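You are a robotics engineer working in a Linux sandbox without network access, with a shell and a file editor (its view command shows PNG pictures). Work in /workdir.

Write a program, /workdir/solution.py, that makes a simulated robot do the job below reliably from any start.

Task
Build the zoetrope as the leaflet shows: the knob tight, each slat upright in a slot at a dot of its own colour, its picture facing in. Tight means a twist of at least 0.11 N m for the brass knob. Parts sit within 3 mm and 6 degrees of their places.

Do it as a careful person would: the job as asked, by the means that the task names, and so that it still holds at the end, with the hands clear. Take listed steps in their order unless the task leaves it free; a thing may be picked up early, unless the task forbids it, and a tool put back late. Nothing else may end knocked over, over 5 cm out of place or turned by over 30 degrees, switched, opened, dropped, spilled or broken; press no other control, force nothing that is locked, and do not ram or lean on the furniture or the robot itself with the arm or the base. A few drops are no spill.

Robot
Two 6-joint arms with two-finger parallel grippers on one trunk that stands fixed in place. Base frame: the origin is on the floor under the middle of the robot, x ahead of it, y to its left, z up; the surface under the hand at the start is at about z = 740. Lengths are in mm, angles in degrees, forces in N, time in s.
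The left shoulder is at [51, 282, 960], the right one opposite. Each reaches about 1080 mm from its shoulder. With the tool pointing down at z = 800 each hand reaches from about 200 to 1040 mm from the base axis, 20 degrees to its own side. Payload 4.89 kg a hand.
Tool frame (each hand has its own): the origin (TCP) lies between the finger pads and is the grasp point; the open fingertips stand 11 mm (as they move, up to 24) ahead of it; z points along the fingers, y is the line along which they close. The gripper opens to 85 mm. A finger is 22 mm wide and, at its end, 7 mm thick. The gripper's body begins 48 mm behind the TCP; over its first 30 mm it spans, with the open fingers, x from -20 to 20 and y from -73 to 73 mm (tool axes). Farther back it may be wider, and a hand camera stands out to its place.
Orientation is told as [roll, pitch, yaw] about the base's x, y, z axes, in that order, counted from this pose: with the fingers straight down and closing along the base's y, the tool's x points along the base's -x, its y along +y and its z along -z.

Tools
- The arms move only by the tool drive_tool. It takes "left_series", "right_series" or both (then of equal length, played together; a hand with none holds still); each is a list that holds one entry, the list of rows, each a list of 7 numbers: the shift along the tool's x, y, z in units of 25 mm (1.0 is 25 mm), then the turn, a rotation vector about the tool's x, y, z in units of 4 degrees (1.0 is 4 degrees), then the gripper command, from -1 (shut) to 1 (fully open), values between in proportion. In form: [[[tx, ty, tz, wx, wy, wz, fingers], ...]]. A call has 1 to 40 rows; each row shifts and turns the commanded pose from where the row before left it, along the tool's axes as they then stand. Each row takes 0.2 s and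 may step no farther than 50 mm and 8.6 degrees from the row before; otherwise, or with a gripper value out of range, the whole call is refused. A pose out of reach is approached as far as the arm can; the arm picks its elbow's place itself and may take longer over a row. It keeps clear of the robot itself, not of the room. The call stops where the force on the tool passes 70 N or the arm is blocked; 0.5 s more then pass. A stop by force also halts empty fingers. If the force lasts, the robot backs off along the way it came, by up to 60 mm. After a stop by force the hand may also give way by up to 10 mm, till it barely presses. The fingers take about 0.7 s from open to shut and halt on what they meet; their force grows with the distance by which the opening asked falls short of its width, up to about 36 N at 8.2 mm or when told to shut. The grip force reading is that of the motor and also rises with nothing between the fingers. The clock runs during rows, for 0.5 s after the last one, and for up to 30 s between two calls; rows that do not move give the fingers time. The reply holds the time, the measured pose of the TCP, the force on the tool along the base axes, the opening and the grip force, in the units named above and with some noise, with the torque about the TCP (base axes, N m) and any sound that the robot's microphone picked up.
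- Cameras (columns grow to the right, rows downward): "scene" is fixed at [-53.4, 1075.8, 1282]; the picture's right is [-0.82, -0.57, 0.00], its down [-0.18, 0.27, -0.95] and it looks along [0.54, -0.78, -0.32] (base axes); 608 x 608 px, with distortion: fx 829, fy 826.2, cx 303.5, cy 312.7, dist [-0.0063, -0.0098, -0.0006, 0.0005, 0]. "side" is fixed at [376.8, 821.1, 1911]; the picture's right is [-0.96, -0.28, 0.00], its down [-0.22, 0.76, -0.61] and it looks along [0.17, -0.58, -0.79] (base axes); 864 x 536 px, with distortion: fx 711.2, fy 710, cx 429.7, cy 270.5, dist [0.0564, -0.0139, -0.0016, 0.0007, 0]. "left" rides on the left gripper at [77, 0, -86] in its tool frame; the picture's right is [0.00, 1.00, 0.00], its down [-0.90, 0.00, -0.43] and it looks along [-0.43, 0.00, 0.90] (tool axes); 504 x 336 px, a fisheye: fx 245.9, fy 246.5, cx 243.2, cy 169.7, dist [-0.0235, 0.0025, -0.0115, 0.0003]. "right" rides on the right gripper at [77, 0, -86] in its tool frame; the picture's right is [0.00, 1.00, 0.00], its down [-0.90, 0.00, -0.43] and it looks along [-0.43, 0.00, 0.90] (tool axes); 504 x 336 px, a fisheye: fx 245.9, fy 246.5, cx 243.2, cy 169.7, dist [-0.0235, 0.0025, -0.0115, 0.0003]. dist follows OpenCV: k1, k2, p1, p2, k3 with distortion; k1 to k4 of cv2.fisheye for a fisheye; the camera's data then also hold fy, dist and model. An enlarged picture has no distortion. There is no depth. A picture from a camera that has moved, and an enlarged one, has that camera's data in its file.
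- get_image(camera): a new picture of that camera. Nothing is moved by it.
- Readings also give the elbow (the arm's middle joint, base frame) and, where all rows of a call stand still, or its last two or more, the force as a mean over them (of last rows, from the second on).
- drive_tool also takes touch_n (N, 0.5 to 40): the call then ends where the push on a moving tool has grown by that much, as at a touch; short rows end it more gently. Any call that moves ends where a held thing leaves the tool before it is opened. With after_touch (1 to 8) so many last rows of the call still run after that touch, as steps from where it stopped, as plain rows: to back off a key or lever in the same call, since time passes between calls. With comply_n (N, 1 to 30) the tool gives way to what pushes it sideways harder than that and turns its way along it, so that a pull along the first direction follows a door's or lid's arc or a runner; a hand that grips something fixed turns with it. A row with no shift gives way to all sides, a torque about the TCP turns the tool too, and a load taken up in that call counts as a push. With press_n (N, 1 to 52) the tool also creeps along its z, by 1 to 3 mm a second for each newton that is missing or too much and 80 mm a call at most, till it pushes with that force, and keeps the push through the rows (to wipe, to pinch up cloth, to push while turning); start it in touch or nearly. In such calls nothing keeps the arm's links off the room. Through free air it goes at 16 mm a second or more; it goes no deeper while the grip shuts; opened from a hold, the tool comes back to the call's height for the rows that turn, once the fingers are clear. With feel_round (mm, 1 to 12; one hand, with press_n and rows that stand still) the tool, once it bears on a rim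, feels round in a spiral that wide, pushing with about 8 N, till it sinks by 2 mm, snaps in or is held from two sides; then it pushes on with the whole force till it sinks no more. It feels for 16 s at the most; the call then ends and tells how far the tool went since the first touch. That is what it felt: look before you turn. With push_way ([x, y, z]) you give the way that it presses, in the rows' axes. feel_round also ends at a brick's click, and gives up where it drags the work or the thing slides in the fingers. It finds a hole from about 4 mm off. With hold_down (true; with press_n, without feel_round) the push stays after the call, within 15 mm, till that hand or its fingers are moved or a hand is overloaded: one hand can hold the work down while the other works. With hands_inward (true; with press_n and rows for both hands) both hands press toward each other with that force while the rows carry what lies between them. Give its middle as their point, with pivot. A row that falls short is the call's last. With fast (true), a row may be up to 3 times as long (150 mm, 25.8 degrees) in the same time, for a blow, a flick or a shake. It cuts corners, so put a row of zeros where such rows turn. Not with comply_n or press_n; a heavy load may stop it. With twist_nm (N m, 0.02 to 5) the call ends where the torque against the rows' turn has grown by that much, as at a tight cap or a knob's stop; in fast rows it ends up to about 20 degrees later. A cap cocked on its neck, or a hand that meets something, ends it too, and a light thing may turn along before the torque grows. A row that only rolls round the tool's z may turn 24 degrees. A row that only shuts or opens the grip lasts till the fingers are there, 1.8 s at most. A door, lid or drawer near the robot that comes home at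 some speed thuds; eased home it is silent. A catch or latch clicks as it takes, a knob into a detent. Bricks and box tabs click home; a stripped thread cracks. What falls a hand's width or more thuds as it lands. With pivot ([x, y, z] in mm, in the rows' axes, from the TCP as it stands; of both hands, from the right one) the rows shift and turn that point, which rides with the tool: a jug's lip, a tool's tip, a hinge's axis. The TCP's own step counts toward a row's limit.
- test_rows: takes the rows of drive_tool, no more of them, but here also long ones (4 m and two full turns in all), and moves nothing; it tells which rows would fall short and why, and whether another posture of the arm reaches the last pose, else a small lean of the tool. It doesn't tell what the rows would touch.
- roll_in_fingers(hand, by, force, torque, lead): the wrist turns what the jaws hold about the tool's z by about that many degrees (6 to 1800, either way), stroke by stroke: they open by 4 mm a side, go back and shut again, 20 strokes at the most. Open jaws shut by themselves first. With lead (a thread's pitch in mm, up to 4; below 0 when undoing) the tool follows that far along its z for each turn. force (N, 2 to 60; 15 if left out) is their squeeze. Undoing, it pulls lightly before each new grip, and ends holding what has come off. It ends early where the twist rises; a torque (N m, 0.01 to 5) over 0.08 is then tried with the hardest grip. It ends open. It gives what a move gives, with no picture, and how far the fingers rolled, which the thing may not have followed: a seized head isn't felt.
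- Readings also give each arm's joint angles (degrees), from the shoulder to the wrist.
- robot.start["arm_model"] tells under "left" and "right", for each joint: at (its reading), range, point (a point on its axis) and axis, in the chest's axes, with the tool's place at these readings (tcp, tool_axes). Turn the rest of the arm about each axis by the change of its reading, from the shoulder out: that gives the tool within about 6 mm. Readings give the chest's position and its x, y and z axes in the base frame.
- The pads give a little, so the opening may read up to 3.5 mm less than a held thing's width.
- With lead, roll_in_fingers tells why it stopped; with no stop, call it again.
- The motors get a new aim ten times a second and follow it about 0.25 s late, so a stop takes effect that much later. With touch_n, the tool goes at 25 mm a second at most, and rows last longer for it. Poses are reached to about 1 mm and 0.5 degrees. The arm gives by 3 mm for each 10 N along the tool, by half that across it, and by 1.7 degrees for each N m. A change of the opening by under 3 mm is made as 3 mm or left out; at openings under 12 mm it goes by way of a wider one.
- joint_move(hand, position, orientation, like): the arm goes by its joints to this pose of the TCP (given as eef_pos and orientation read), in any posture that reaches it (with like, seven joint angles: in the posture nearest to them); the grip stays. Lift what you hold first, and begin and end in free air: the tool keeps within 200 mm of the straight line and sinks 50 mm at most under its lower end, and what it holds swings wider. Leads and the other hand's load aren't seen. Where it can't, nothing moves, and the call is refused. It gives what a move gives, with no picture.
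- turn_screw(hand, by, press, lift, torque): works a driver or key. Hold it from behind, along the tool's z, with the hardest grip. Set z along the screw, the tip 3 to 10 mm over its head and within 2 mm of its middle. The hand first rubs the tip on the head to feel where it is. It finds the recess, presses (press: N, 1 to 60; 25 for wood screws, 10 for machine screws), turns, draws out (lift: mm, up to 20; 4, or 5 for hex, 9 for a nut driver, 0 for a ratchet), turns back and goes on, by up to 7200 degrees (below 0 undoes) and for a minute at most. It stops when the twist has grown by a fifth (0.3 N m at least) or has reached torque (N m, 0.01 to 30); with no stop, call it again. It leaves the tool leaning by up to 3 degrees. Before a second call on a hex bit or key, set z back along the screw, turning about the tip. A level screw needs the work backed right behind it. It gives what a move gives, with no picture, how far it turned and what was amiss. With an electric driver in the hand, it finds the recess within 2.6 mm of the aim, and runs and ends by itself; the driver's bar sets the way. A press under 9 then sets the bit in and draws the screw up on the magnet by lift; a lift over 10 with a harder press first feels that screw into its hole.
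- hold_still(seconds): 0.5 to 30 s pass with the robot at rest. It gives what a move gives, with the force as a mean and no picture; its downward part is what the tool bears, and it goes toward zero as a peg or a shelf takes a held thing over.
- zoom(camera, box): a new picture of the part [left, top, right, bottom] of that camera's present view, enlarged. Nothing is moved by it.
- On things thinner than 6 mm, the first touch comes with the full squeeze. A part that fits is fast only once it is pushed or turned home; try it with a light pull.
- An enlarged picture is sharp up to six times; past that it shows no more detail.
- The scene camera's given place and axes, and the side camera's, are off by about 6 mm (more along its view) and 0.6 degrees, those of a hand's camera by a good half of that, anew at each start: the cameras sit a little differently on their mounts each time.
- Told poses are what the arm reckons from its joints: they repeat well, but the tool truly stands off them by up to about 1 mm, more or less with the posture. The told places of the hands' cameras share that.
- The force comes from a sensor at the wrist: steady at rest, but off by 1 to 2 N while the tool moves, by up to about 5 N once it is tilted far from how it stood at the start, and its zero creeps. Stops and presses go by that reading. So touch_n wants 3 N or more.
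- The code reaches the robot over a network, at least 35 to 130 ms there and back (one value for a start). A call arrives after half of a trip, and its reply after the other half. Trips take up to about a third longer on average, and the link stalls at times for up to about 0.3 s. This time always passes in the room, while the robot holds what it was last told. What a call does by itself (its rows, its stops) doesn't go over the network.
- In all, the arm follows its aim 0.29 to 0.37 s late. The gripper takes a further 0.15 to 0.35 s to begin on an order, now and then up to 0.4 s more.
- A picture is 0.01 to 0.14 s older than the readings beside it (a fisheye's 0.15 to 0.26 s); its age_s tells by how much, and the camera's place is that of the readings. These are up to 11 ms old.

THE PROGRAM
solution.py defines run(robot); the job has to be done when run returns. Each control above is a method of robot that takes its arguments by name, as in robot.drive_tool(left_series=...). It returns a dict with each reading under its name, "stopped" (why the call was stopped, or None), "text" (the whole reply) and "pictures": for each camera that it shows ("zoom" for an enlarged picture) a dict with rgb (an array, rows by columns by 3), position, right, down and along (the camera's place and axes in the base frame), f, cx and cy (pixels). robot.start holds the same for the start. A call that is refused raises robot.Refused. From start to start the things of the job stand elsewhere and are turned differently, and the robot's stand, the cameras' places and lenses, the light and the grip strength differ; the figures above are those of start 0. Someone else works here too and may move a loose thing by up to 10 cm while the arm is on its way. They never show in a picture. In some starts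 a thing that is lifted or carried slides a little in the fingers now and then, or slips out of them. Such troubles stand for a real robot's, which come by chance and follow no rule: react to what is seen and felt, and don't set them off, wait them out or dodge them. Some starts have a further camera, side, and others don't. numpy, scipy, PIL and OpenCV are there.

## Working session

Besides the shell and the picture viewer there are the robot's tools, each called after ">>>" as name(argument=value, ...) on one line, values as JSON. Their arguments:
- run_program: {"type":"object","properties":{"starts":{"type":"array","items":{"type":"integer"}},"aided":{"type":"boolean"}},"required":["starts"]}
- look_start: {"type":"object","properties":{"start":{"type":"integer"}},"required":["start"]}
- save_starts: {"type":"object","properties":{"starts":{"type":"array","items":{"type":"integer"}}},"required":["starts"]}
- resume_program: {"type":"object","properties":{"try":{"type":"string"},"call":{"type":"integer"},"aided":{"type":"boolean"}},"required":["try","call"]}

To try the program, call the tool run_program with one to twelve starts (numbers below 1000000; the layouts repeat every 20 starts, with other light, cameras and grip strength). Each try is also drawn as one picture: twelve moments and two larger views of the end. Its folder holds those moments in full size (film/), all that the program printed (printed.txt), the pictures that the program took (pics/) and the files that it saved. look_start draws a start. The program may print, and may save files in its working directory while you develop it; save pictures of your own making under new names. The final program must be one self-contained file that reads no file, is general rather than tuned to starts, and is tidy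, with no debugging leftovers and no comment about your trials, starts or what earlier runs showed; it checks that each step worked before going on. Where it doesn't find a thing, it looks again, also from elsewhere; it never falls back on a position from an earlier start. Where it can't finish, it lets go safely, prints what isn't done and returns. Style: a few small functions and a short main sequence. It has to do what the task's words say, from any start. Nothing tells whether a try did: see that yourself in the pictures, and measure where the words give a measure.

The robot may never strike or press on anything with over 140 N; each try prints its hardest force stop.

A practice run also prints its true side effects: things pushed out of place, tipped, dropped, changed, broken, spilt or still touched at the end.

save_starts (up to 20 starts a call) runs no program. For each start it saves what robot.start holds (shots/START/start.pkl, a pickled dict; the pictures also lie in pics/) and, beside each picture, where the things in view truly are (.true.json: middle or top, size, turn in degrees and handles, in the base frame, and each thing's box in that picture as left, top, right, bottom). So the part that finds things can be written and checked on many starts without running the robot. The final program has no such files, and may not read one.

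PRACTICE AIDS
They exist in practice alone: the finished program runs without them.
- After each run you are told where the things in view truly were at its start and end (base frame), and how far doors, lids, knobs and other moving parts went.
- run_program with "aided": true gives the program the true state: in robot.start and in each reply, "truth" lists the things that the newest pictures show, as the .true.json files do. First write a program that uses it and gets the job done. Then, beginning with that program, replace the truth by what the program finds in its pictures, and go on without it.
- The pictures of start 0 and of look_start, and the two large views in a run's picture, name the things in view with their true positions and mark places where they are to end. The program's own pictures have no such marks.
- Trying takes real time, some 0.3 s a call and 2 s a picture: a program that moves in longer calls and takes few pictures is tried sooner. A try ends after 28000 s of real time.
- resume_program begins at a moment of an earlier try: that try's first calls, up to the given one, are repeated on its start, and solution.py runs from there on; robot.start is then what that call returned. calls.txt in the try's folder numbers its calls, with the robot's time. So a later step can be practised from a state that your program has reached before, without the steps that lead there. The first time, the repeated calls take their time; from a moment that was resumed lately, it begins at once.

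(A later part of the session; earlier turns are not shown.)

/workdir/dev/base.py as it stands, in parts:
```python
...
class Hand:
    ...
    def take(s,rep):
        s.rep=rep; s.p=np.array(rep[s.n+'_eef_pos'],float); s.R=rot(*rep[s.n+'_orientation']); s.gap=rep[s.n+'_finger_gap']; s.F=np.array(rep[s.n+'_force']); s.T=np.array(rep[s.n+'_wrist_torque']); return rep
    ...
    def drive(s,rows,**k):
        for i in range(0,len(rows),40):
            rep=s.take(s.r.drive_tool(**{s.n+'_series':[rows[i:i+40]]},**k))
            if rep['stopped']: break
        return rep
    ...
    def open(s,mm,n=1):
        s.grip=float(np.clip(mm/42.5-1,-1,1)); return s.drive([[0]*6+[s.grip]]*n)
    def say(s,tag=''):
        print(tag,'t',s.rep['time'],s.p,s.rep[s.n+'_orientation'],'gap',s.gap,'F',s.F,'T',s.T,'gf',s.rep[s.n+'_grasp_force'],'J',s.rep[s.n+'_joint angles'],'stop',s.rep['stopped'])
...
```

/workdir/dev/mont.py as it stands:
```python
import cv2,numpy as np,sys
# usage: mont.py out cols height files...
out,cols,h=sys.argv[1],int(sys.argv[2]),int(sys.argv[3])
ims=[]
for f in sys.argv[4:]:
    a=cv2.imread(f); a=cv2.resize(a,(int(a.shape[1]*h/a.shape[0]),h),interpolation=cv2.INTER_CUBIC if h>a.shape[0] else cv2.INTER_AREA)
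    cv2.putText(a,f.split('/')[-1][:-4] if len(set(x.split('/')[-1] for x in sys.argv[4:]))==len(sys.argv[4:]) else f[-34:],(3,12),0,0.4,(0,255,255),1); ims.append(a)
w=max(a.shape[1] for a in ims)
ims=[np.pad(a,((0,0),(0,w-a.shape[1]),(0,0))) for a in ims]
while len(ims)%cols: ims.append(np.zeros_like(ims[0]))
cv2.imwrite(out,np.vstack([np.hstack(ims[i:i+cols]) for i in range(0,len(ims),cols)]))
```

>>> run_program(starts=[0])

```text
start 0: the program ran to its end; ended at 24 s after 55 calls; force stops 0; side effects: none; picture: runs/003_start0/film.png
truly, at the start (base frame, mm): brass collar middle [506.0, 126.0, 758.0], turned 78.0 degrees; ball bearing middle [525.0, 250.0, 760.0], turned -90.0 degrees; ball bearing middle [525.0, 312.0, 760.0], turned -90.0 degrees; thick nylon washer middle [525.0, 372.0, 760.0], turned -90.0 degrees; black drum disc middle [695.0, -251.0, 772.0], turned 38.0 degrees; red slat middle [755.0, 261.0, 788.0], turned -90.0 degrees; orange slat middle [525.0, -112.0, 788.0], turned -90.0 degrees; yellow slat middle [665.0, 327.0, 788.0], turned -90.0 degrees; green slat middle [525.0, -310.0, 788.0], turned -90.0 degrees; blue slat middle [755.0, 393.0, 788.0], turned -90.0 degrees; purple slat middle [665.0, 195.0, 788.0], turned -90.0 degrees; red slat middle [525.0, -178.0, 788.0], turned -90.0 degrees; orange slat middle [665.0, 393.0, 788.0], turned -90.0 degrees; yellow slat middle [755.0, 327.0, 788.0], turned -90.0 degrees; green slat middle [665.0, 261.0, 788.0], turned -90.0 degrees; blue slat middle [755.0, 195.0, 788.0], turned -90.0 degrees
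truly, at the end (base frame, mm): brass collar middle [506.0, 126.0, 758.0], turned 78.0 degrees; ball bearing middle [525.0, 250.0, 760.0], turned -90.0 degrees; ball bearing middle [525.0, 312.0, 760.0], turned -90.0 degrees; thick nylon washer middle [525.0, 372.0, 760.0], turned -90.0 degrees; black drum disc middle [695.0, -251.0, 772.0], turned 38.0 degrees; red slat middle [755.0, 261.0, 788.0], turned -90.0 degrees; orange slat middle [525.0, -112.0, 788.0], turned -90.0 degrees; yellow slat middle [665.0, 327.0, 788.0], turned -90.0 degrees; green slat middle [525.0, -310.0, 788.0], turned -90.0 degrees; blue slat middle [755.0, 393.0, 788.0], turned -90.0 degrees; purple slat middle [665.0, 195.0, 788.0], turned -90.0 degrees; red slat middle [525.0, -178.0, 788.0], turned -90.0 degrees; orange slat middle [665.0, 393.0, 788.0], turned -90.0 degrees; yellow slat middle [755.0, 327.0, 788.0], turned -90.0 degrees; green slat middle [665.0, 261.0, 788.0], turned -90.0 degrees; blue slat middle [755.0, 195.0, 788.0], turned -90.0 degrees
 t 2.3 [799.5 129.3 999.6] [0.1, -45.0, 0.1] gap 85.1 F [-0.9  1.1  1.3] T [-0.11  0.08 -0.12] gf 0.0 J [15.0, 32.2, 0.0, 91.6, 167.8, 100.7, 10.8] stop None
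 t 7.2 [600.9 300.6 899.8] [-0.1, 0.1, -0.2] gap 85.1 F [ 0.3 -0.2  0.1] T [ 0.03  0.06 -0.02] gf 0.0 J [-1.6, 16.1, 0.0, 109.2, 125.2, 89.9, -1.8] stop None
[525, 250, 760] [153, 31, 217, 95] 5.66 times; it has an f, cx and cy of its own
[525, 372, 760] [287, 33, 350, 95] 5.63 times; it has an f, cx and cy of its own
[600, 300, 760] [210, 108, 272, 170] 7.65 times; it has an f, cx and cy of its own
[665, 261, 790] [151, 162, 252, 263] 4.49 times; it has an f, cx and cy of its own
 t 11.0 [560.5  20.  900.5] [-0.1, 0.1, -0.2] gap 85.1 F [-0.1  0.5  0.1] T [-0.06  0.04 -0.01] gf 0.1 J [26.5, 26.3, 0.0, 94.1, 120.4, 89.9, 26.3] stop None
[635, 20, 800] [159, 145, 324, 310] 2.56 times; it has an f, cx and cy of its own
[506, 126, 758] [320, 59, 379, 118] 5.80 times; it has an f, cx and cy of its own
 t 13.7 [499.7  21.1 859.4] [0.1, -35.3, -0.2] gap 85.1 F [-0.6  0.8  1.5] T [-0.07  0.1  -0.06] gf 0.1 J [37.5, 26.2, 0.0, 122.0, 177.5, 110.6, 32.0] stop None
[635, 20, 800] [185, 157, 298, 270] 4.11 times; it has an f, cx and cy of its own
 t 16.4 [ 498.1  299.5 1020.4] [-0.1, 0.2, 0.3] gap 85.1 F [ 0.3 -0.1  0.2] T [0.01 0.05 0.  ] gf 0.1 J [-1.8, -5.1, 0.0, 113.0, 107.7, 89.9, -1.5] stop None
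[695, -251, 770] [114, 18, 372, 276] 1.46 times; it has an f, cx and cy of its own
[695, -251, 780] [200, 108, 286, 194] 5.66 times; it has an f, cx and cy of its own
[620, -251, 770] [199, 13, 287, 101] 4.34 times; it has an f, cx and cy of its own
[525, 250, 760] [259, 400, 332, 473] 8.30 times; it has an f, cx and cy of its own
[525, 350, 760] [212, 428, 290, 506] 7.75 times; it has an f, cx and cy of its own
[600, 300, 760] [193, 400, 266, 472] 8.32 times; it has an f, cx and cy of its own
[635, 20, 800] [272, 293, 371, 392] 6.12 times; it has an f, cx and cy of its own
[695, -251, 770] [316, 253, 429, 366] 5.36 times; it has an f, cx and cy of its own
[506, 126, 758] [321, 375, 389, 443] 8.90 times; it has an f, cx and cy of its own
```

```bash
cd /workdir; d=$(ls -d runs/* | tail -1); echo $d; ls $d/pics/*zoom.png | wc -l; python3 dev/mont.py pics/m.png 5 400 $(ls $d/pics/*zoom.png | head -15);  python3 dev/mont.py pics/m2.png 4 500 $(ls $d/pics/*zoom.png | tail -n +16)
```

```text
runs/003_start0
31
```

View /workdir/pics/m.png

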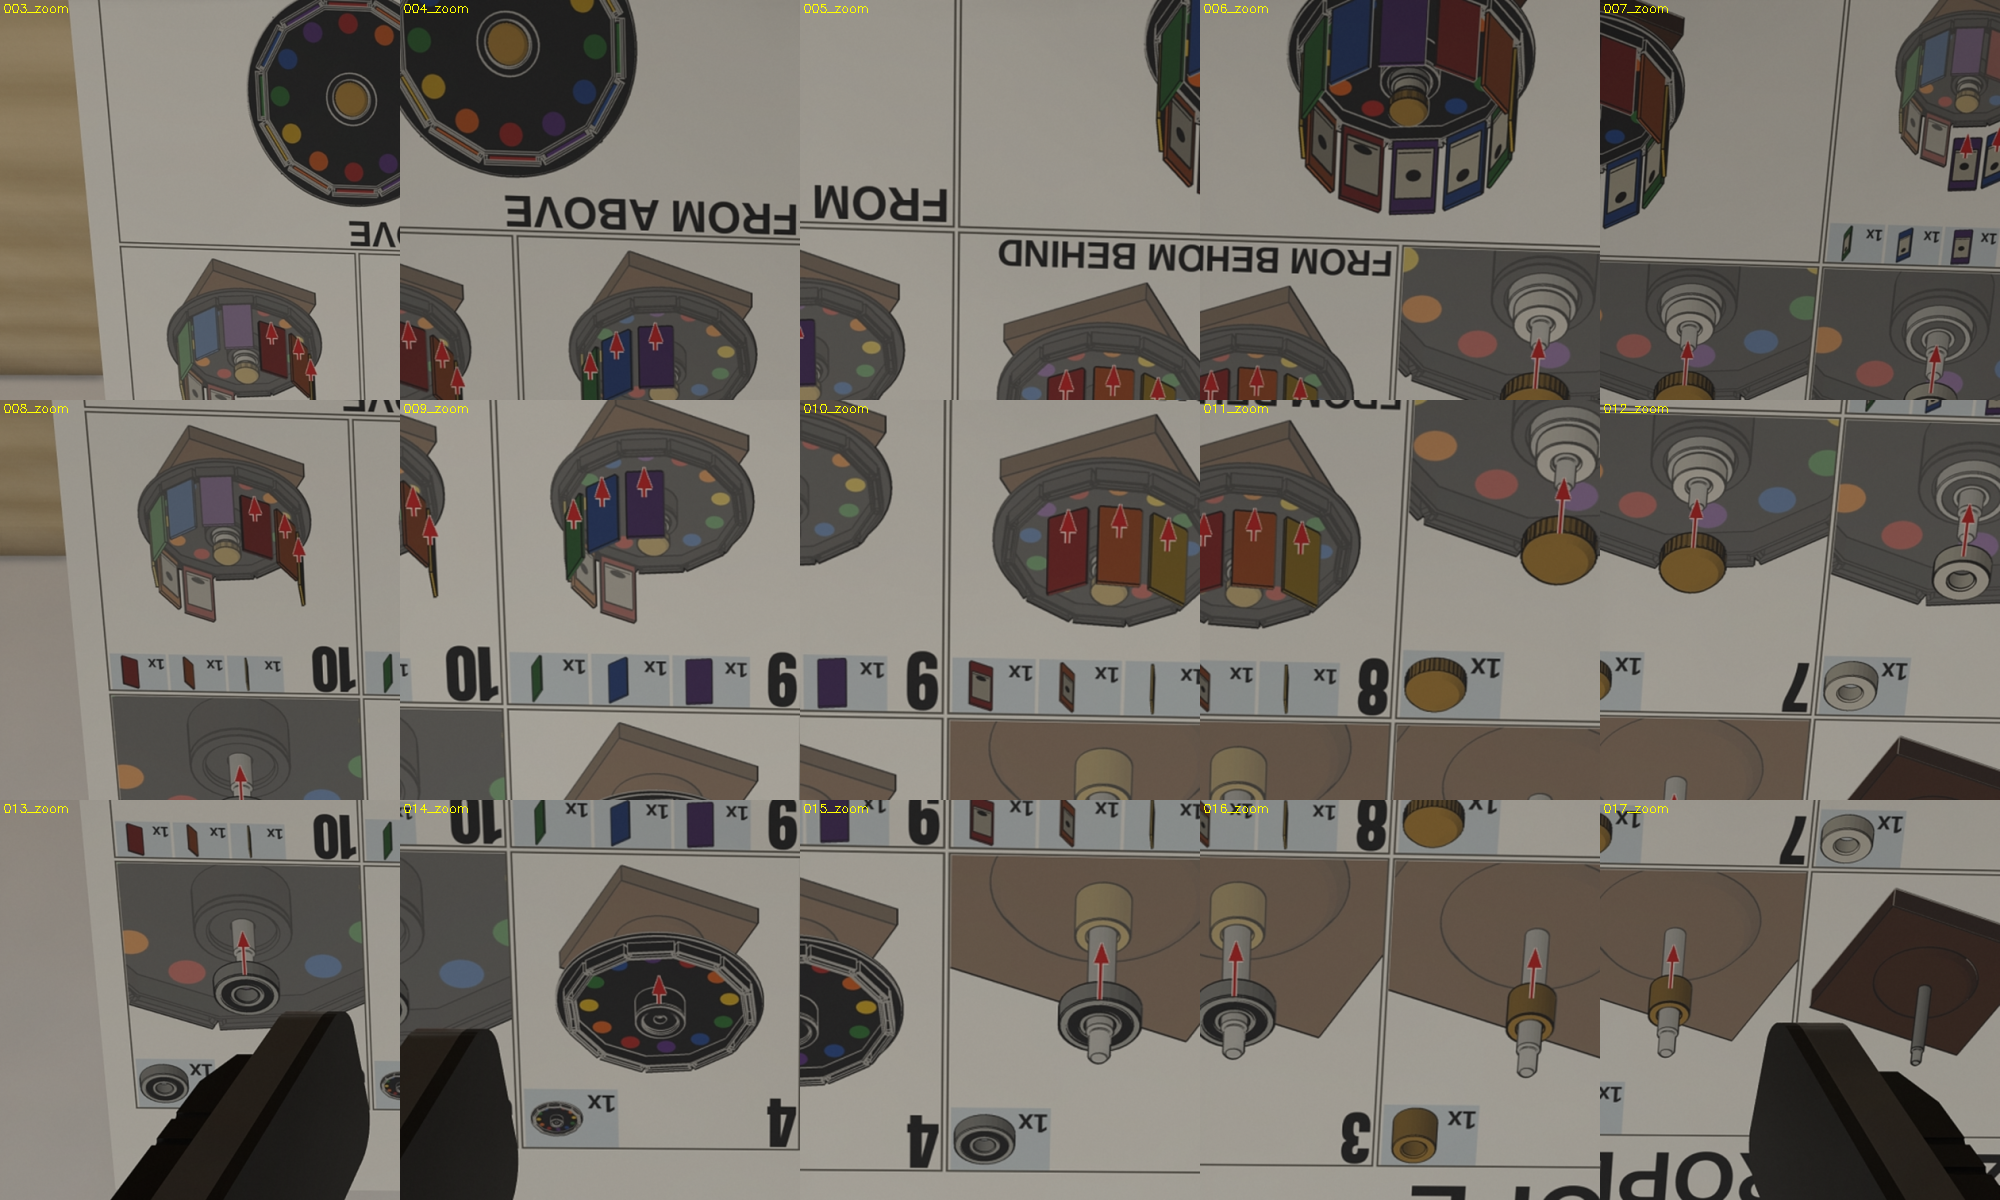

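View /workdir/pics/m2.png

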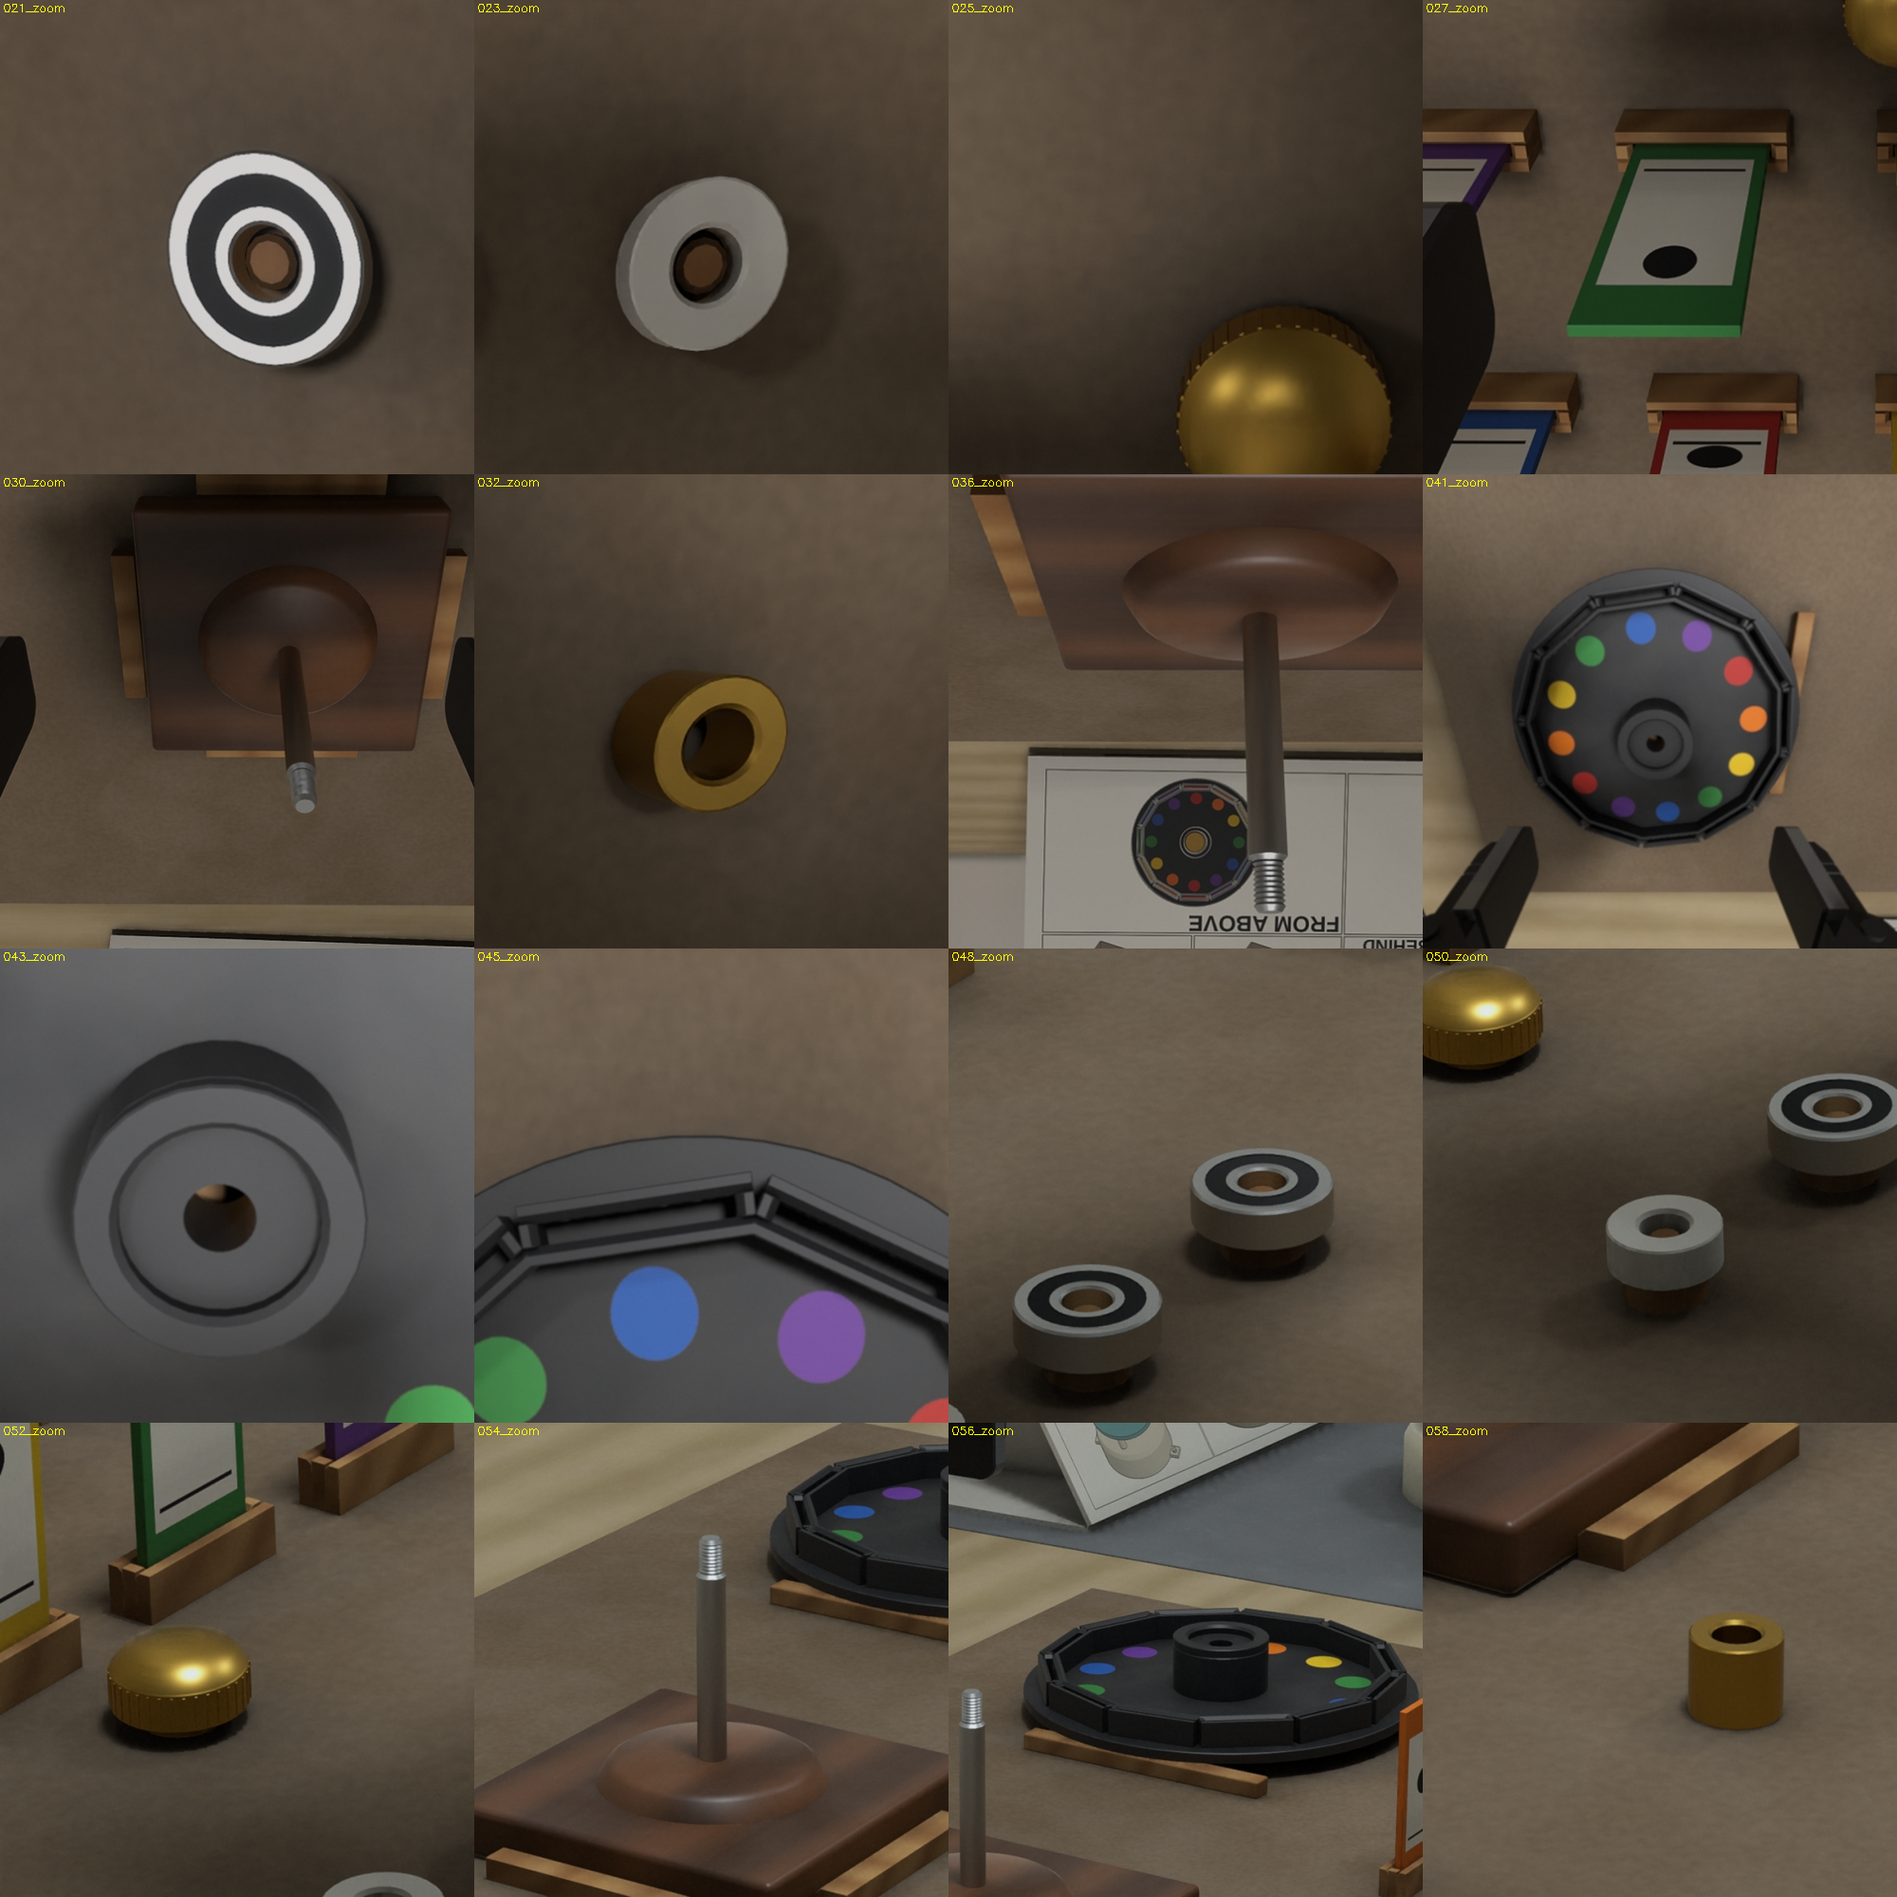

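```bash
cd /workdir
cat dev/base.py > solution.py; cat >> solution.py <<'E'
def run(robot):
    L=Hand(robot,'left'); R=Hand(robot,'right')
    print({k:v for k,v in robot.start.items() if k not in('pictures','text','arm_model','truth')}.keys())
    print([t['name'] for t in robot.start.get('truth',[])] if isinstance(robot.start.get('truth'),list) else robot.start.get('truth'))
    # pure relative moves
    for d in ([0,0,1],[0,0,0],[0,0,0],[0,0,-1],[0,0,0],[2,0,0],[0,0,0],[-2,0,0],[0,0,0],[0.02,0,0],[0.02,0,0],[0.02,0,0],[0,0.01,0],[0,0.01,0],[0,0.01,0]):
        L.drive([[*d,0,0,0,1]]); L.say(str(d))
    for k in range(3):
        L.drive([[1.6,0,0,0,0,0,1]]*4); L.say('back'); L.drive([[-1.6,0,0,0,0,0,1]]*4); L.say('fwd')
    L.take(robot.hold_still(seconds=1)); L.say('hold')
    L.drive([[0,0,0,0,0,6,1]]*4); L.say('roll'); print(L.rep['text'])
    L.drive([[0,0,0,0,0,-6,1]]*4); L.say('roll')
    try:
        L.drive([[0,0,0,0,0,2,1],[4,0,0,0,0,4,1]],fast=True); L.say('fast')
    except robot.Refused as e: print(e)
    for mm in (60,40,20,10,5,0,12,8,85):
        L.open(mm); L.say('open %d'%mm)
    print(robot.test_rows(left_series=[[[-20,0,0,0,0,0,1]]])['text'])
    print(robot.test_rows(left_series=[[[-2,0,0,0,0,0,1]]]))
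    print(robot.joint_move(hand='left',position=[600,250,1000],orientation=[0,0,90])['text'])
E
```

```text
(no output)
```

>>> run_program(starts=[0], aided=true)

```text
start 0: the program ran to its end; ended at 46 s after 37 calls; force stops 0; side effects: none; picture: runs/004_start0/film.png
truly, at the start (base frame, mm): brass collar middle [506.0, 126.0, 758.0], turned 78.0 degrees; ball bearing middle [525.0, 250.0, 760.0], turned -90.0 degrees; ball bearing middle [525.0, 312.0, 760.0], turned -90.0 degrees; thick nylon washer middle [525.0, 372.0, 760.0], turned -90.0 degrees; black drum disc middle [695.0, -251.0, 772.0], turned 38.0 degrees; red slat middle [755.0, 261.0, 788.0], turned -90.0 degrees; orange slat middle [525.0, -112.0, 788.0], turned -90.0 degrees; yellow slat middle [665.0, 327.0, 788.0], turned -90.0 degrees; green slat middle [525.0, -310.0, 788.0], turned -90.0 degrees; blue slat middle [755.0, 393.0, 788.0], turned -90.0 degrees; purple slat middle [665.0, 195.0, 788.0], turned -90.0 degrees; red slat middle [525.0, -178.0, 788.0], turned -90.0 degrees; orange slat middle [665.0, 393.0, 788.0], turned -90.0 degrees; yellow slat middle [755.0, 327.0, 788.0], turned -90.0 degrees; green slat middle [665.0, 261.0, 788.0], turned -90.0 degrees; blue slat middle [755.0, 195.0, 788.0], turned -90.0 degrees
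truly, at the end (base frame, mm): brass collar middle [506.0, 126.0, 758.0], turned 78.0 degrees; ball bearing middle [525.0, 250.0, 760.0], turned -90.0 degrees; ball bearing middle [525.0, 312.0, 760.0], turned -90.0 degrees; thick nylon washer middle [525.0, 372.0, 760.0], turned -90.0 degrees; black drum disc middle [695.0, -251.0, 772.0], turned 38.0 degrees; red slat middle [755.0, 261.0, 788.0], turned -90.0 degrees; orange slat middle [525.0, -112.0, 788.0], turned -90.0 degrees; yellow slat middle [665.0, 327.0, 788.0], turned -90.0 degrees; green slat middle [525.0, -310.0, 788.0], turned -90.0 degrees; blue slat middle [755.0, 393.0, 788.0], turned -90.0 degrees; purple slat middle [665.0, 195.0, 788.0], turned -90.0 degrees; red slat middle [525.0, -178.0, 788.0], turned -90.0 degrees; orange slat middle [665.0, 393.0, 788.0], turned -90.0 degrees; yellow slat middle [755.0, 327.0, 788.0], turned -90.0 degrees; green slat middle [665.0, 261.0, 788.0], turned -90.0 degrees; blue slat middle [755.0, 195.0, 788.0], turned -90.0 degrees
r', 'centre': [525.0, 372.0, 760.0], 'size': [24.0, 23.0, 9.0], 'yaw': -90.0, 'tilt': 0, 'foot_top_z': [756.0, 765.0]}, {'name': 'black drum disc', 'centre': [695.0, -251.0, 772.0], 'size': [182.0, 182.0, 30.0], 'yaw': 38.0, 'tilt': 0, 'foot_top_z': [757.0, 787.0]}, {'name': 'red slat', 'centre': [755.0, 261.0, 788.0], 'size': [34.0, 3.0, 78.0], 'yaw': -90.0, 'tilt': 0, 'foot_top_z': [749.0, 827.0]}, {'name': 'orange slat', 'centre': [525.0, -112.0, 788.0], 'size': [34.0, 3.0, 78.0], 'yaw': -90.0, 'tilt': 0, 'foot_top_z': [749.0, 827.0]}, {'name': 'yellow slat', 'centre': [665.0, 327.0, 788.0], 'size': [34.0, 3.0, 78.0], 'yaw': -90.0, 'tilt': 0, 'foot_top_z': [749.0, 827.0]}, {'name': 'green slat', 'centre': [525.0, -310.0, 788.0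], 'size': [34.0, 3.0, 78.0], 'yaw': -90.0, 'tilt': 0, 'foot_top_z': [749.0, 827.0]}, {'name': 'blue slat', 'centre': [755.0, 393.0, 788.0], 'size': [34.0, 3.0, 78.0], 'yaw': -90.0, 'tilt': 0, 'foot_top_z': [749.0, 827.0]}, {'name': 'purple slat', 'centre': [665.0, 195.0, 788.0], 'size': [34.0, 3.0, 78.0], 'yaw': -90.0, 'tilt': 0, 'foot_top_z': [749.0, 827.0]}, {'name': 'red slat', 'centre': [525.0, -178.0, 788.0], 'size': [34.0, 3.0, 78.0], 'yaw': -90.0, 'tilt': 0, 'foot_top_z': [749.0, 827.0]}, {'name': 'orange slat', 'centre': [665.0, 393.0, 788.0], 'size': [34.0, 3.0, 78.0], 'yaw': -90.0, 'tilt': 0, 'foot_top_z': [749.0, 827.0]}, {'name': 'yellow slat', 'centre': [755.0, 327.0, 788.0], 'size': [34.0, 3.0, 78.0], 'yaw': -90.0, 'tilt': 0, 'foot_top_z': [749.0, 827.0]}, {'name': 'green slat', 'centre': [665.0, 261.0, 788.0], 'size': [34.0, 3.0, 78.0], 'yaw': -90.0, 'tilt': 0, 'foot_top_z': [749.0, 827.0]}, {'name': 'blue slat', 'centre': [755.0, 195.0, 788.0], 'size': [34.0, 3.0, 78.0], 'yaw': -90.0, 'tilt': 0, 'foot_top_z': [749.0, 827.0]}], 'pictures': {}}
time: 46.2
left_eef_pos: [599.9, 250.3, 999.5]
left_orientation: [0.0, 0.1, 89.9]
left_force: [-0.6, -0.2, -0.2]
left_wrist_torque: [0.01, -0.05, -0.02]
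left_finger_gap: 85.1
left_grasp_force: 0.1
left_joint angles: [3.7, 11.1, 0.0, 99.0, 110.2, 89.9, 93.6]
left_elbow: [141.0, 408.0, 1376.9]
right_eef_pos: [568.1, -350.2, 1081.3]
right_orientation: [0.0, 0.0, 0.1]
right_force: [0.3, 0.3, -0.3]
right_wrist_torque: [-0.05, 0.04, 0.01]
right_finger_gap: 85.1
right_grasp_force: 0.1
right_joint angles: [-7.3, 1.1, 0.0, 98.0, 99.1, 90.0, -7.3]
right_elbow: [69.0, -414.2, 1385.0]
chest position: [0.0, 0.0, 960.0]
chest axes: [[1.0, 0.0, 0.0001], [0.0, 1.0, 0.0], [-0.0001, 0.0, 1.0]]
```

```bash
cd /workdir; cut -c1-230 runs/004_start0/printed.txt | head -80
```

```text
dict_keys(['stopped', 'time', 'left_eef_pos', 'left_orientation', 'left_force', 'left_wrist_torque', 'left_finger_gap', 'left_grasp_force', 'left_joint angles', 'left_elbow', 'right_eef_pos', 'right_orientation', 'right_force', 'r
['brass collar', 'ball bearing', 'ball bearing', 'thick nylon washer', 'black drum disc', 'red slat', 'orange slat', 'yellow slat', 'green slat', 'blue slat', 'purple slat', 'red slat', 'orange slat', 'yellow slat', 'green slat', 
[0, 0, 1] t 1.5 [635.4 249.4 982.5] [0.0, 0.0, 0.0] gap 85.1 F [ 0.5 -0.2  0.2] T [0.05 0.1  0.01] gf 0.0 J [3.6, 16.4, 0.0, 95.0, 111.4, 90.0, 3.6] stop None
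[0, 0, 0] t 2.5 [635.4 249.4 982.5] [0.0, 0.0, 0.0] gap 85.1 F [ 0.4 -0.1  0.1] T [0.04 0.08 0.01] gf 0.1 J [3.6, 16.4, 0.0, 95.0, 111.4, 90.0, 3.6] stop None
[0, 0, 0] t 3.4 [635.4 249.4 982.6] [0.0, 0.0, -0.1] gap 85.1 F [ 0.6 -0.3  0.3] T [0.06 0.12 0.01] gf 0.0 J [3.6, 16.4, 0.0, 95.0, 111.4, 90.0, 3.6] stop None
[0, 0, -1] t 4.3 [ 635.7  249.6 1007.5] [0.0, 0.0, -0.1] gap 85.1 F [ 0.1  0.1 -0.2] T [-0.02  0.04 -0.02] gf 0.0 J [3.6, 15.3, 0.0, 92.6, 107.9, 90.0, 3.6] stop None
[0, 0, 0] t 5.2 [ 635.6  249.6 1007.3] [0.0, 0.0, -0.1] gap 85.1 F [0.3 0.2 0.3] T [-0.03  0.09 -0.01] gf 0.2 J [3.6, 15.3, 0.0, 92.6, 107.9, 90.0, 3.6] stop None
[2, 0, 0] t 6.2 [ 585.4  249.5 1006.8] [0.0, -0.1, 0.0] gap 85.1 F [-0.1 -0.1  0.5] T [0.02 0.04 0.01] gf 0.0 J [4.0, 8.9, 0.0, 100.7, 109.7, 90.0, 3.9] stop None
[0, 0, 0] t 7.1 [ 585.8  249.7 1007.1] [0.0, 0.0, 0.0] gap 85.1 F [0.  0.1 0.1] T [-0.02  0.03  0.01] gf 0.0 J [3.9, 9.0, 0.0, 100.5, 109.4, 90.0, 3.9] stop None
[-2, 0, 0] t 8.0 [ 635.7  249.2 1007.6] [0.1, 0.1, 0.0] gap 85.1 F [0.  0.2 0.4] T [-0.04  0.07  0.02] gf 0.1 J [3.6, 15.4, 0.0, 92.4, 107.7, 90.1, 3.6] stop None
[0, 0, 0] t 9.0 [ 635.8  249.6 1007.6] [0.0, 0.0, -0.1] gap 85.1 F [0. 0. 0.] T [-0.02  0.05  0.01] gf 0.0 J [3.6, 15.3, 0.0, 92.5, 107.9, 90.0, 3.5] stop None
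[0.02, 0, 0] t 9.9 [ 635.8  249.6 1007.6] [0.0, 0.0, -0.1] gap 85.1 F [0.2 0.2 0.2] T [-0.03  0.08  0.02] gf 0.1 J [3.6, 15.3, 0.0, 92.5, 107.9, 90.0, 3.5] stop None
[0.02, 0, 0] t 10.8 [ 634.4  249.9 1007.5] [0.0, 0.0, 0.0] gap 85.1 F [0.  0.3 0.3] T [-0.05  0.07  0.  ] gf 0.1 J [3.6, 15.1, 0.0, 92.8, 107.9, 90.0, 3.5] stop None
[0.02, 0, 0] t 11.8 [ 634.4  249.9 1007.5] [0.0, 0.0, 0.0] gap 85.1 F [-0.1  0.3  0.4] T [-0.04  0.06  0.  ] gf 0.1 J [3.6, 15.1, 0.0, 92.8, 107.9, 90.0, 3.5] stop None
[0, 0.01, 0] t 12.7 [ 634.4  249.9 1007.5] [0.0, 0.0, 0.0] gap 85.1 F [0.  0.3 0.3] T [-0.04  0.06  0.  ] gf 0.0 J [3.6, 15.1, 0.0, 92.8, 107.9, 90.0, 3.5] stop None
[0, 0.01, 0] t 13.6 [ 634.4  249.9 1007.5] [0.0, 0.0, 0.0] gap 85.1 F [0.1 0.5 0.2] T [-0.07  0.09  0.  ] gf 0.1 J [3.6, 15.1, 0.0, 92.8, 107.9, 90.0, 3.5] stop None
[0, 0.01, 0] t 14.6 [ 634.4  249.9 1007.5] [0.0, 0.0, 0.0] gap 85.1 F [0.6 0.1 0.3] T [-0.01  0.15  0.  ] gf 0.0 J [3.6, 15.1, 0.0, 92.8, 107.9, 90.0, 3.5] stop None
back t 16.1 [ 474.1  250.5 1007.5] [0.0, -0.2, 0.0] gap 85.1 F [ 0.3  0.  -0.1] T [0.   0.09 0.01] gf 0.0 J [4.9, -5.8, 0.0, 115.7, 110.1, 90.0, 4.8] stop None
fwd t 17.7 [ 634.1  250.4 1007.5] [0.1, 0.2, -0.1] gap 85.1 F [0.  0.3 0.7] T [-0.07  0.01 -0.02] gf 0.0 J [3.5, 15.2, 0.0, 92.7, 107.7, 90.1, 3.5] stop None
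back t 19.2 [ 474.   250.8 1006.9] [0.0, -0.2, 0.0] gap 85.1 F [0.5 0.1 0.1] T [-0.01  0.11  0.  ] gf 0.1 J [4.8, -5.8, 0.0, 115.8, 110.2, 90.0, 4.8] stop None
fwd t 20.7 [ 634.3  250.2 1007.7] [0.1, 0.2, -0.1] gap 85.1 F [-0.3 -0.1  0. ] T [-0.02  0.   -0.04] gf 0.1 J [3.6, 15.2, 0.0, 92.6, 107.7, 90.1, 3.5] stop None
back t 22.3 [ 474.   250.4 1007.1] [0.0, -0.2, 0.0] gap 85.1 F [ 0.2 -0.6  0.5] T [0.1  0.07 0.01] gf 0.1 J [4.9, -5.7, 0.0, 115.7, 110.2, 90.0, 4.8] stop None
fwd t 23.8 [ 633.8  250.  1007.4] [0.1, 0.2, -0.1] gap 85.1 F [-0.1 -0.2  0.1] T [ 0.03  0.02 -0.01] gf 0.1 J [3.6, 15.2, 0.0, 92.8, 107.7, 90.1, 3.5] stop None
hold t 25.4 [ 634.2  250.2 1007.4] [0.0, 0.0, -0.1] gap 85.1 F [-0.1  0.   0. ] T [-0.01  0.01 -0.01] gf 0.0 J [3.5, 15.1, 0.0, 92.9, 108.0, 90.0, 3.5] stop None
roll t 26.9 [ 634.3  250.2 1007.5] [-0.1, 0.0, -96.2] gap 85.1 F [-0.5  0.2 -0.1] T [-0.03 -0.03 -0.01] gf 0.1 J [3.5, 15.1, 0.0, 92.8, 107.8, 90.0, -92.7] stop None
time: 26.9
left_eef_pos: [634.3, 250.2, 1007.5]
left_orientation: [-0.1, 0.0, -96.2]
left_force: [-0.5, 0.2, -0.1]
left_wrist_torque: [-0.03, -0.03, -0.01]
left_finger_gap: 85.1
left_grasp_force: 0.1
left_joint angles: [3.5, 15.1, 0.0, 92.8, 107.8, 90.0, -92.7]
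left_elbow: [170.2, 406.2, 1370.0]
right_eef_pos: [568.3, -350.1, 1081.2]
right_orientation: [0.0, 0.0, 0.0]
right_force: [-0.1, 0.1, -0.6]
right_wrist_torque: [-0.01, -0.01, 0.01]
right_finger_gap: 85.1
right_grasp_force: 0.1
right_joint angles: [-7.3, 1.1, 0.0, 98.0, 99.1, 90.0, -7.3]
right_elbow: [69.0, -414.2, 1385.0]
left joints allow a turn about the tool's z of: [80.0, -260.0]
chest position: [0.0, 0.0, 960.0]
chest axes: [[1.0, 0.0, 0.0], [0.0, 1.0, 0.0], [0.0, 0.0, 1.0]]
roll t 28.5 [ 634.1  250.2 1007.3] [0.0, 0.0, 0.3] gap 85.1 F [-0.1 -0.3  0.2] T [ 0.03  0.01 -0.01] gf 0.1 J [3.5, 15.1, 0.0, 92.9, 108.1, 90.0, 3.9] stop None
fast t 29.8 [ 534.9  264.1 1007.5] [-0.1, 0.0, -24.3] gap 85.1 F [0.2 0.  0.3] T [-0.01  0.04 -0.02] gf 0.2 J [2.6, 1.8, 0.0, 108.4, 110.2, 89.9, -21.7] stop None
open 60 t 31.2 [ 534.8  263.9 1007.6] [-0.1, 0.0, -24.3] gap 60.5 F [-0.1  0.2  0.5] T [-0.03  0.03  0.01] gf 0.0 J [2.6, 1.9, 0.0, 108.3, 110.1, 90.0, -21.7] stop None
open 40 t 32.5 [ 534.9  263.9 1007.6] [-0.1, 0.0, -24.3] gap 40.5 F [0.  0.1 0.3] T [0.   0.05 0.01] gf 0.0 J [2.6, 1.9, 0.0, 108.3, 110.1, 90.0, -21.7] stop None
open 20 t 33.8 [ 534.8  263.9 1007.6] [-0.1, 0.0, -24.3] gap 20.5 F [-0.1  0.   0.3] T [0.01 0.02 0.01] gf 0.0 J [2.6, 1.9, 0.0, 108.3, 110.1, 90.0, -21.7] stop None
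open 10 t 35.1 [ 534.8  263.9 1007.6] [-0.1, 0.0, -24.3] gap 10.3 F [0.1 0.1 0.4] T [0.   0.05 0.01] gf 0.1 J [2.6, 1.9, 0.0, 108.3, 110.1, 90.0, -21.7] stop None
open 5 t 36.5 [ 534.8  263.9 1007.5] [-0.1, 0.0, -24.3] gap 4.8 F [ 0.2 -0.1  0.4] T [0.03 0.06 0.  ] gf 0.0 J [2.6, 1.9, 0.0, 108.3, 110.1, 90.0, -21.7] stop None
open 0 t 37.6 [ 534.8  263.9 1007.6] [-0.1, 0.0, -24.3] gap 0.0 F [0.1 0.  0.1] T [0.01 0.05 0.01] gf 29.0 J [2.6, 1.9, 0.0, 108.3, 110.1, 90.0, -21.7] stop None
open 12 t 39.1 [ 534.9  263.9 1007.6] [-0.1, 0.0, -24.3] gap 12.1 F [ 0.  -0.2  0.6] T [0.05 0.05 0.01] gf 0.1 J [2.6, 1.9, 0.0, 108.3, 110.1, 90.0, -21.7] stop None
open 8 t 40.7 [ 534.9  263.9 1007.6] [-0.1, 0.0, -24.3] gap 7.9 F [-0.2  0.   0.2] T [0.01 0.01 0.01] gf 0.1 J [2.6, 1.9, 0.0, 108.3, 110.1, 90.0, -21.7] stop None
open 85 t 42.8 [ 534.9  263.9 1007.6] [-0.1, 0.0, -24.3] gap 85.1 F [0.2 0.3 0.1] T [-0.04  0.08  0.01] gf 0.1 J [2.6, 1.9, 0.0, 108.3, 110.1, 90.0, -21.7] stop None
left hand would fall short: row 1 (row 1: joint 3 at its end (1 is at the shoulder); short by 122.0 mm and 0.0 degrees; no clear posture reaches the last pose from here)
{'stopped': None, 'text': 'every row is in reach', 'every row is in reach': '', 'truth': [{'name': 'brass collar', 'centre': [506.0, 126.0, 758.0], 'size': [20.0, 19.0, 18.0], 'yaw': 78.0, 'tilt': 0, 'foot_top_z': [749.0, 767.0]},
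time: 46.2
left_eef_pos: [599.9, 250.3, 999.5]
left_orientation: [0.0, 0.1, 89.9]
left_force: [-0.6, -0.2, -0.2]
left_wrist_torque: [0.01, -0.05, -0.02]
left_finger_gap: 85.1
left_grasp_force: 0.1
left_joint angles: [3.7, 11.1, 0.0, 99.0, 110.2, 89.9, 93.6]
left_elbow: [141.0, 408.0, 1376.9]
right_eef_pos: [568.1, -350.2, 1081.3]
right_orientation: [0.0, 0.0, 0.1]
right_force: [0.3, 0.3, -0.3]
right_wrist_torque: [-0.05, 0.04, 0.01]
right_finger_gap: 85.1
right_grasp_force: 0.1
right_joint angles: [-7.3, 1.1, 0.0, 98.0, 99.1, 90.0, -7.3]
right_elbow: [69.0, -414.2, 1385.0]
chest position: [0.0, 0.0, 960.0]
chest axes: [[1.0, 0.0, 0.0001], [0.0, 1.0, 0.0], [-0.0001, 0.0, 1.0]]
```

```bash
cd /workdir
cat > dev/base.py <<'E'
import numpy as np, cv2, pickle
from scipy.spatial.transform import Rotation as Rot
R0=np.diag([-1.,1,-1])
def rot(roll=0,pitch=0,yaw=0): return Rot.from_euler('xyz',[roll,pitch,yaw],degrees=True).as_matrix()@R0
def project(pic,P):
    d=np.atleast_2d(P).astype(float)-pic['position']
    x,y,z=d@pic['right'],d@pic['down'],d@pic['along']
    f=pic['f']; fy=pic.get('fy',f); k=pic.get('dist')
    if pic.get('model')=='fisheye':
        r=np.hypot(x,y)+1e-9; t=np.arctan2(r,z); td=t*(1+k[0]*t**2+k[1]*t**4+k[2]*t**6+k[3]*t**8); a,b=x/r*td,y/r*td
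    else:
        a,b=x/z,y/z
        if k is not None:
            r2=a*a+b*b; g=1+k[0]*r2+k[1]*r2**2+k[4]*r2**3
            a,b=a*g+2*k[2]*a*b+k[3]*(r2+2*a*a),b*g+k[2]*(r2+2*b*b)+2*k[3]*a*b
    return np.stack([f*a+pic['cx'],fy*b+pic['cy']],1)
LOG=[]
class Hand:
    def __init__(s,robot,name):
        s.r=robot; s.n=name; s.grip=1.0; s.take(robot.start); s.sync()
        c=robot.start['pictures'][name]; s.lens={k:c[k] for k in('f','fy','cx','cy','dist','model')}
        s.mp=s.R.T@(c['position']-s.p); s.mR=s.R.T@np.stack([c['right'],c['down'],c['along']],1)
    def sync(s): s.ap,s.aR=s.p.copy(),s.R.copy()
    def take(s,rep):
        s.rep=rep; s.p=np.array(rep[s.n+'_eef_pos'],float); s.R=rot(*rep[s.n+'_orientation']); s.gap=rep[s.n+'_finger_gap']; s.F=np.array(rep[s.n+'_force']); s.T=np.array(rep[s.n+'_wrist_torque']); return rep
    def rows(s,p,R,step=40,turn=8):
        p0,Ra=s.ap,s.aR
        d=np.array(p,float)-p0; w=Rot.from_matrix(Ra.T@R).as_rotvec()
        n=int(max(1,np.ceil(np.linalg.norm(d)/step),np.ceil(np.degrees(np.linalg.norm(w))/turn)))
        out=[]
        for i in range(n):
            Ri=Ra@Rot.from_rotvec(w*i/n).as_matrix()
            out.append([*(Ri.T@d/n/25),*(np.degrees(w)/n/4),s.grip])
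        s.ap,s.aR=np.array(p,float),R
        return [[float(v) for v in r] for r in out]
    def drive(s,rows,**k):
        for i in range(0,len(rows),40):
            rep=s.take(s.r.drive_tool(**{s.n+'_series':[rows[i:i+40]]},**k))
            if rep['stopped'] or 'press_n' in k or 'comply_n' in k: s.sync(); break
        return rep
    def go(s,p,R=None,step=40,turn=8,still=0,**k):
        return s.drive(s.rows(p,s.aR if R is None else R,step,turn)+[[0]*6+[s.grip]]*still,**k)
    def open(s,mm,n=1):
        s.grip=float(np.clip(mm/42.5-1,-1,1)); return s.drive([[0]*6+[s.grip]]*n)
    def say(s,tag=''):
        print(tag,'t',s.rep['time'],s.p,s.rep[s.n+'_orientation'],'e',np.round(s.p-s.ap,1),'gap',s.gap,'F',s.F,'T',s.T,'gf',s.rep[s.n+'_grasp_force'],'stop',s.rep['stopped'])
    def cam(s):
        A=s.R@s.mR
        return dict(s.lens,position=s.p+s.R@s.mp,right=A[:,0],down=A[:,1],along=A[:,2])
    def keep(s,pic,tag):
        LOG.append(dict(tag=tag,hand=s.n,p=s.p,R=s.R,gap=s.gap,pic=pic)); return pic
    def zoom(s,P,half,tag=''):
        c=s.cam(); u,v=project(c,P)[0]; h=max(30,half*c['f']/np.linalg.norm(np.array(P)-c['position']))
        box=[int(max(0,u-h)),int(max(0,v-h)),int(min(504,u+h)),int(min(336,v+h))]
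        return s.keep(s.r.zoom(camera=s.n,box=box)['pictures']['zoom'],tag)
    def image(s,tag=''): return s.keep(s.r.get_image(camera=s.n)['pictures'][s.n],tag)
    def view(s,P,R,offset):
        "pose so that P lies at tool-frame offset"
        return s.go(np.array(P)-R@np.array(offset,float),R,still=3)
def dump(): pickle.dump(LOG,open('log.pkl','wb'))
E
cat dev/base.py > solution.py; cat >> solution.py <<'E'
def run(robot):
    L=Hand(robot,'left'); R=Hand(robot,'right')
    T=robot.start['truth']
    b=np.array(min([t['centre'] for t in T if t['name']=='ball bearing'],key=lambda c:c[1]))+[0,0,5]
    S=b+[130,-250,85]
    D=np.array([t['centre'] for t in T if 'disc' in t['name']][0])
    R.go([500,-500,1080],rot())
    V=[((0,0,0),(0,0,110)),((0,0,0),(75,0,110)),((0,0,0),(40,110,120)),((0,0,0),(40,-110,120)),((0,0,80),(0,0,110)),((0,0,-80),(0,0,110)),((0,0,-160),(0,0,110)),((0,0,0),(0,0,260)),((0,-30,0),(0,0,130)),((0,25,0),(0,0,130)),((30,0,0),(0,0,140)),((-30,0,0),(0,0,140))]
    for e,o in V:
        L.view(b,rot(*e),o); L.say(); L.zoom(b,25,'cal')
    for e,o in [((0,0,0),(77,0,30)),((0,0,0),(0,0,35)),((0,0,-80),(0,0,35)),((0,-30,0),(0,0,45)),((0,0,0),(-40,0,35))]:
        L.view(S,rot(*e),o); L.say(); L.zoom(S-[0,0,20],55,'spindle'); L.zoom(S,20,'tip')
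    L.go([500,450,1080],rot())
    for e,o in V:
        R.view(b,rot(*e),o); R.say(); R.zoom(b,25,'cal')
    for e,o in [((0,0,0),(77,0,110)),((0,0,0),(0,0,110)),((0,0,80),(20,0,110)),((0,-35,0),(0,0,160))]:
        R.view(D,rot(*e),o); R.say(); R.zoom(D,100,'disc'); R.zoom(D+[0,0,10],35,'hub'); R.zoom(D+[-75,0,0],35,'slot')
    R.go([500,-500,1080],rot())
    L.go([600,250,950],rot())
    for g in (85,40,20,8,0):
        L.open(g); L.zoom(L.p+[0,0,-10],45,'fingers')
    L.go(b+[0,-60,20]);L.say(); L.go(b+[0,-60,0],step=1,touch_n=4); L.say('mat'); print(L.rep['text'][:200]); L.go(L.p+[0,0,120])
    dump()
E
```

```text
(no output)
```

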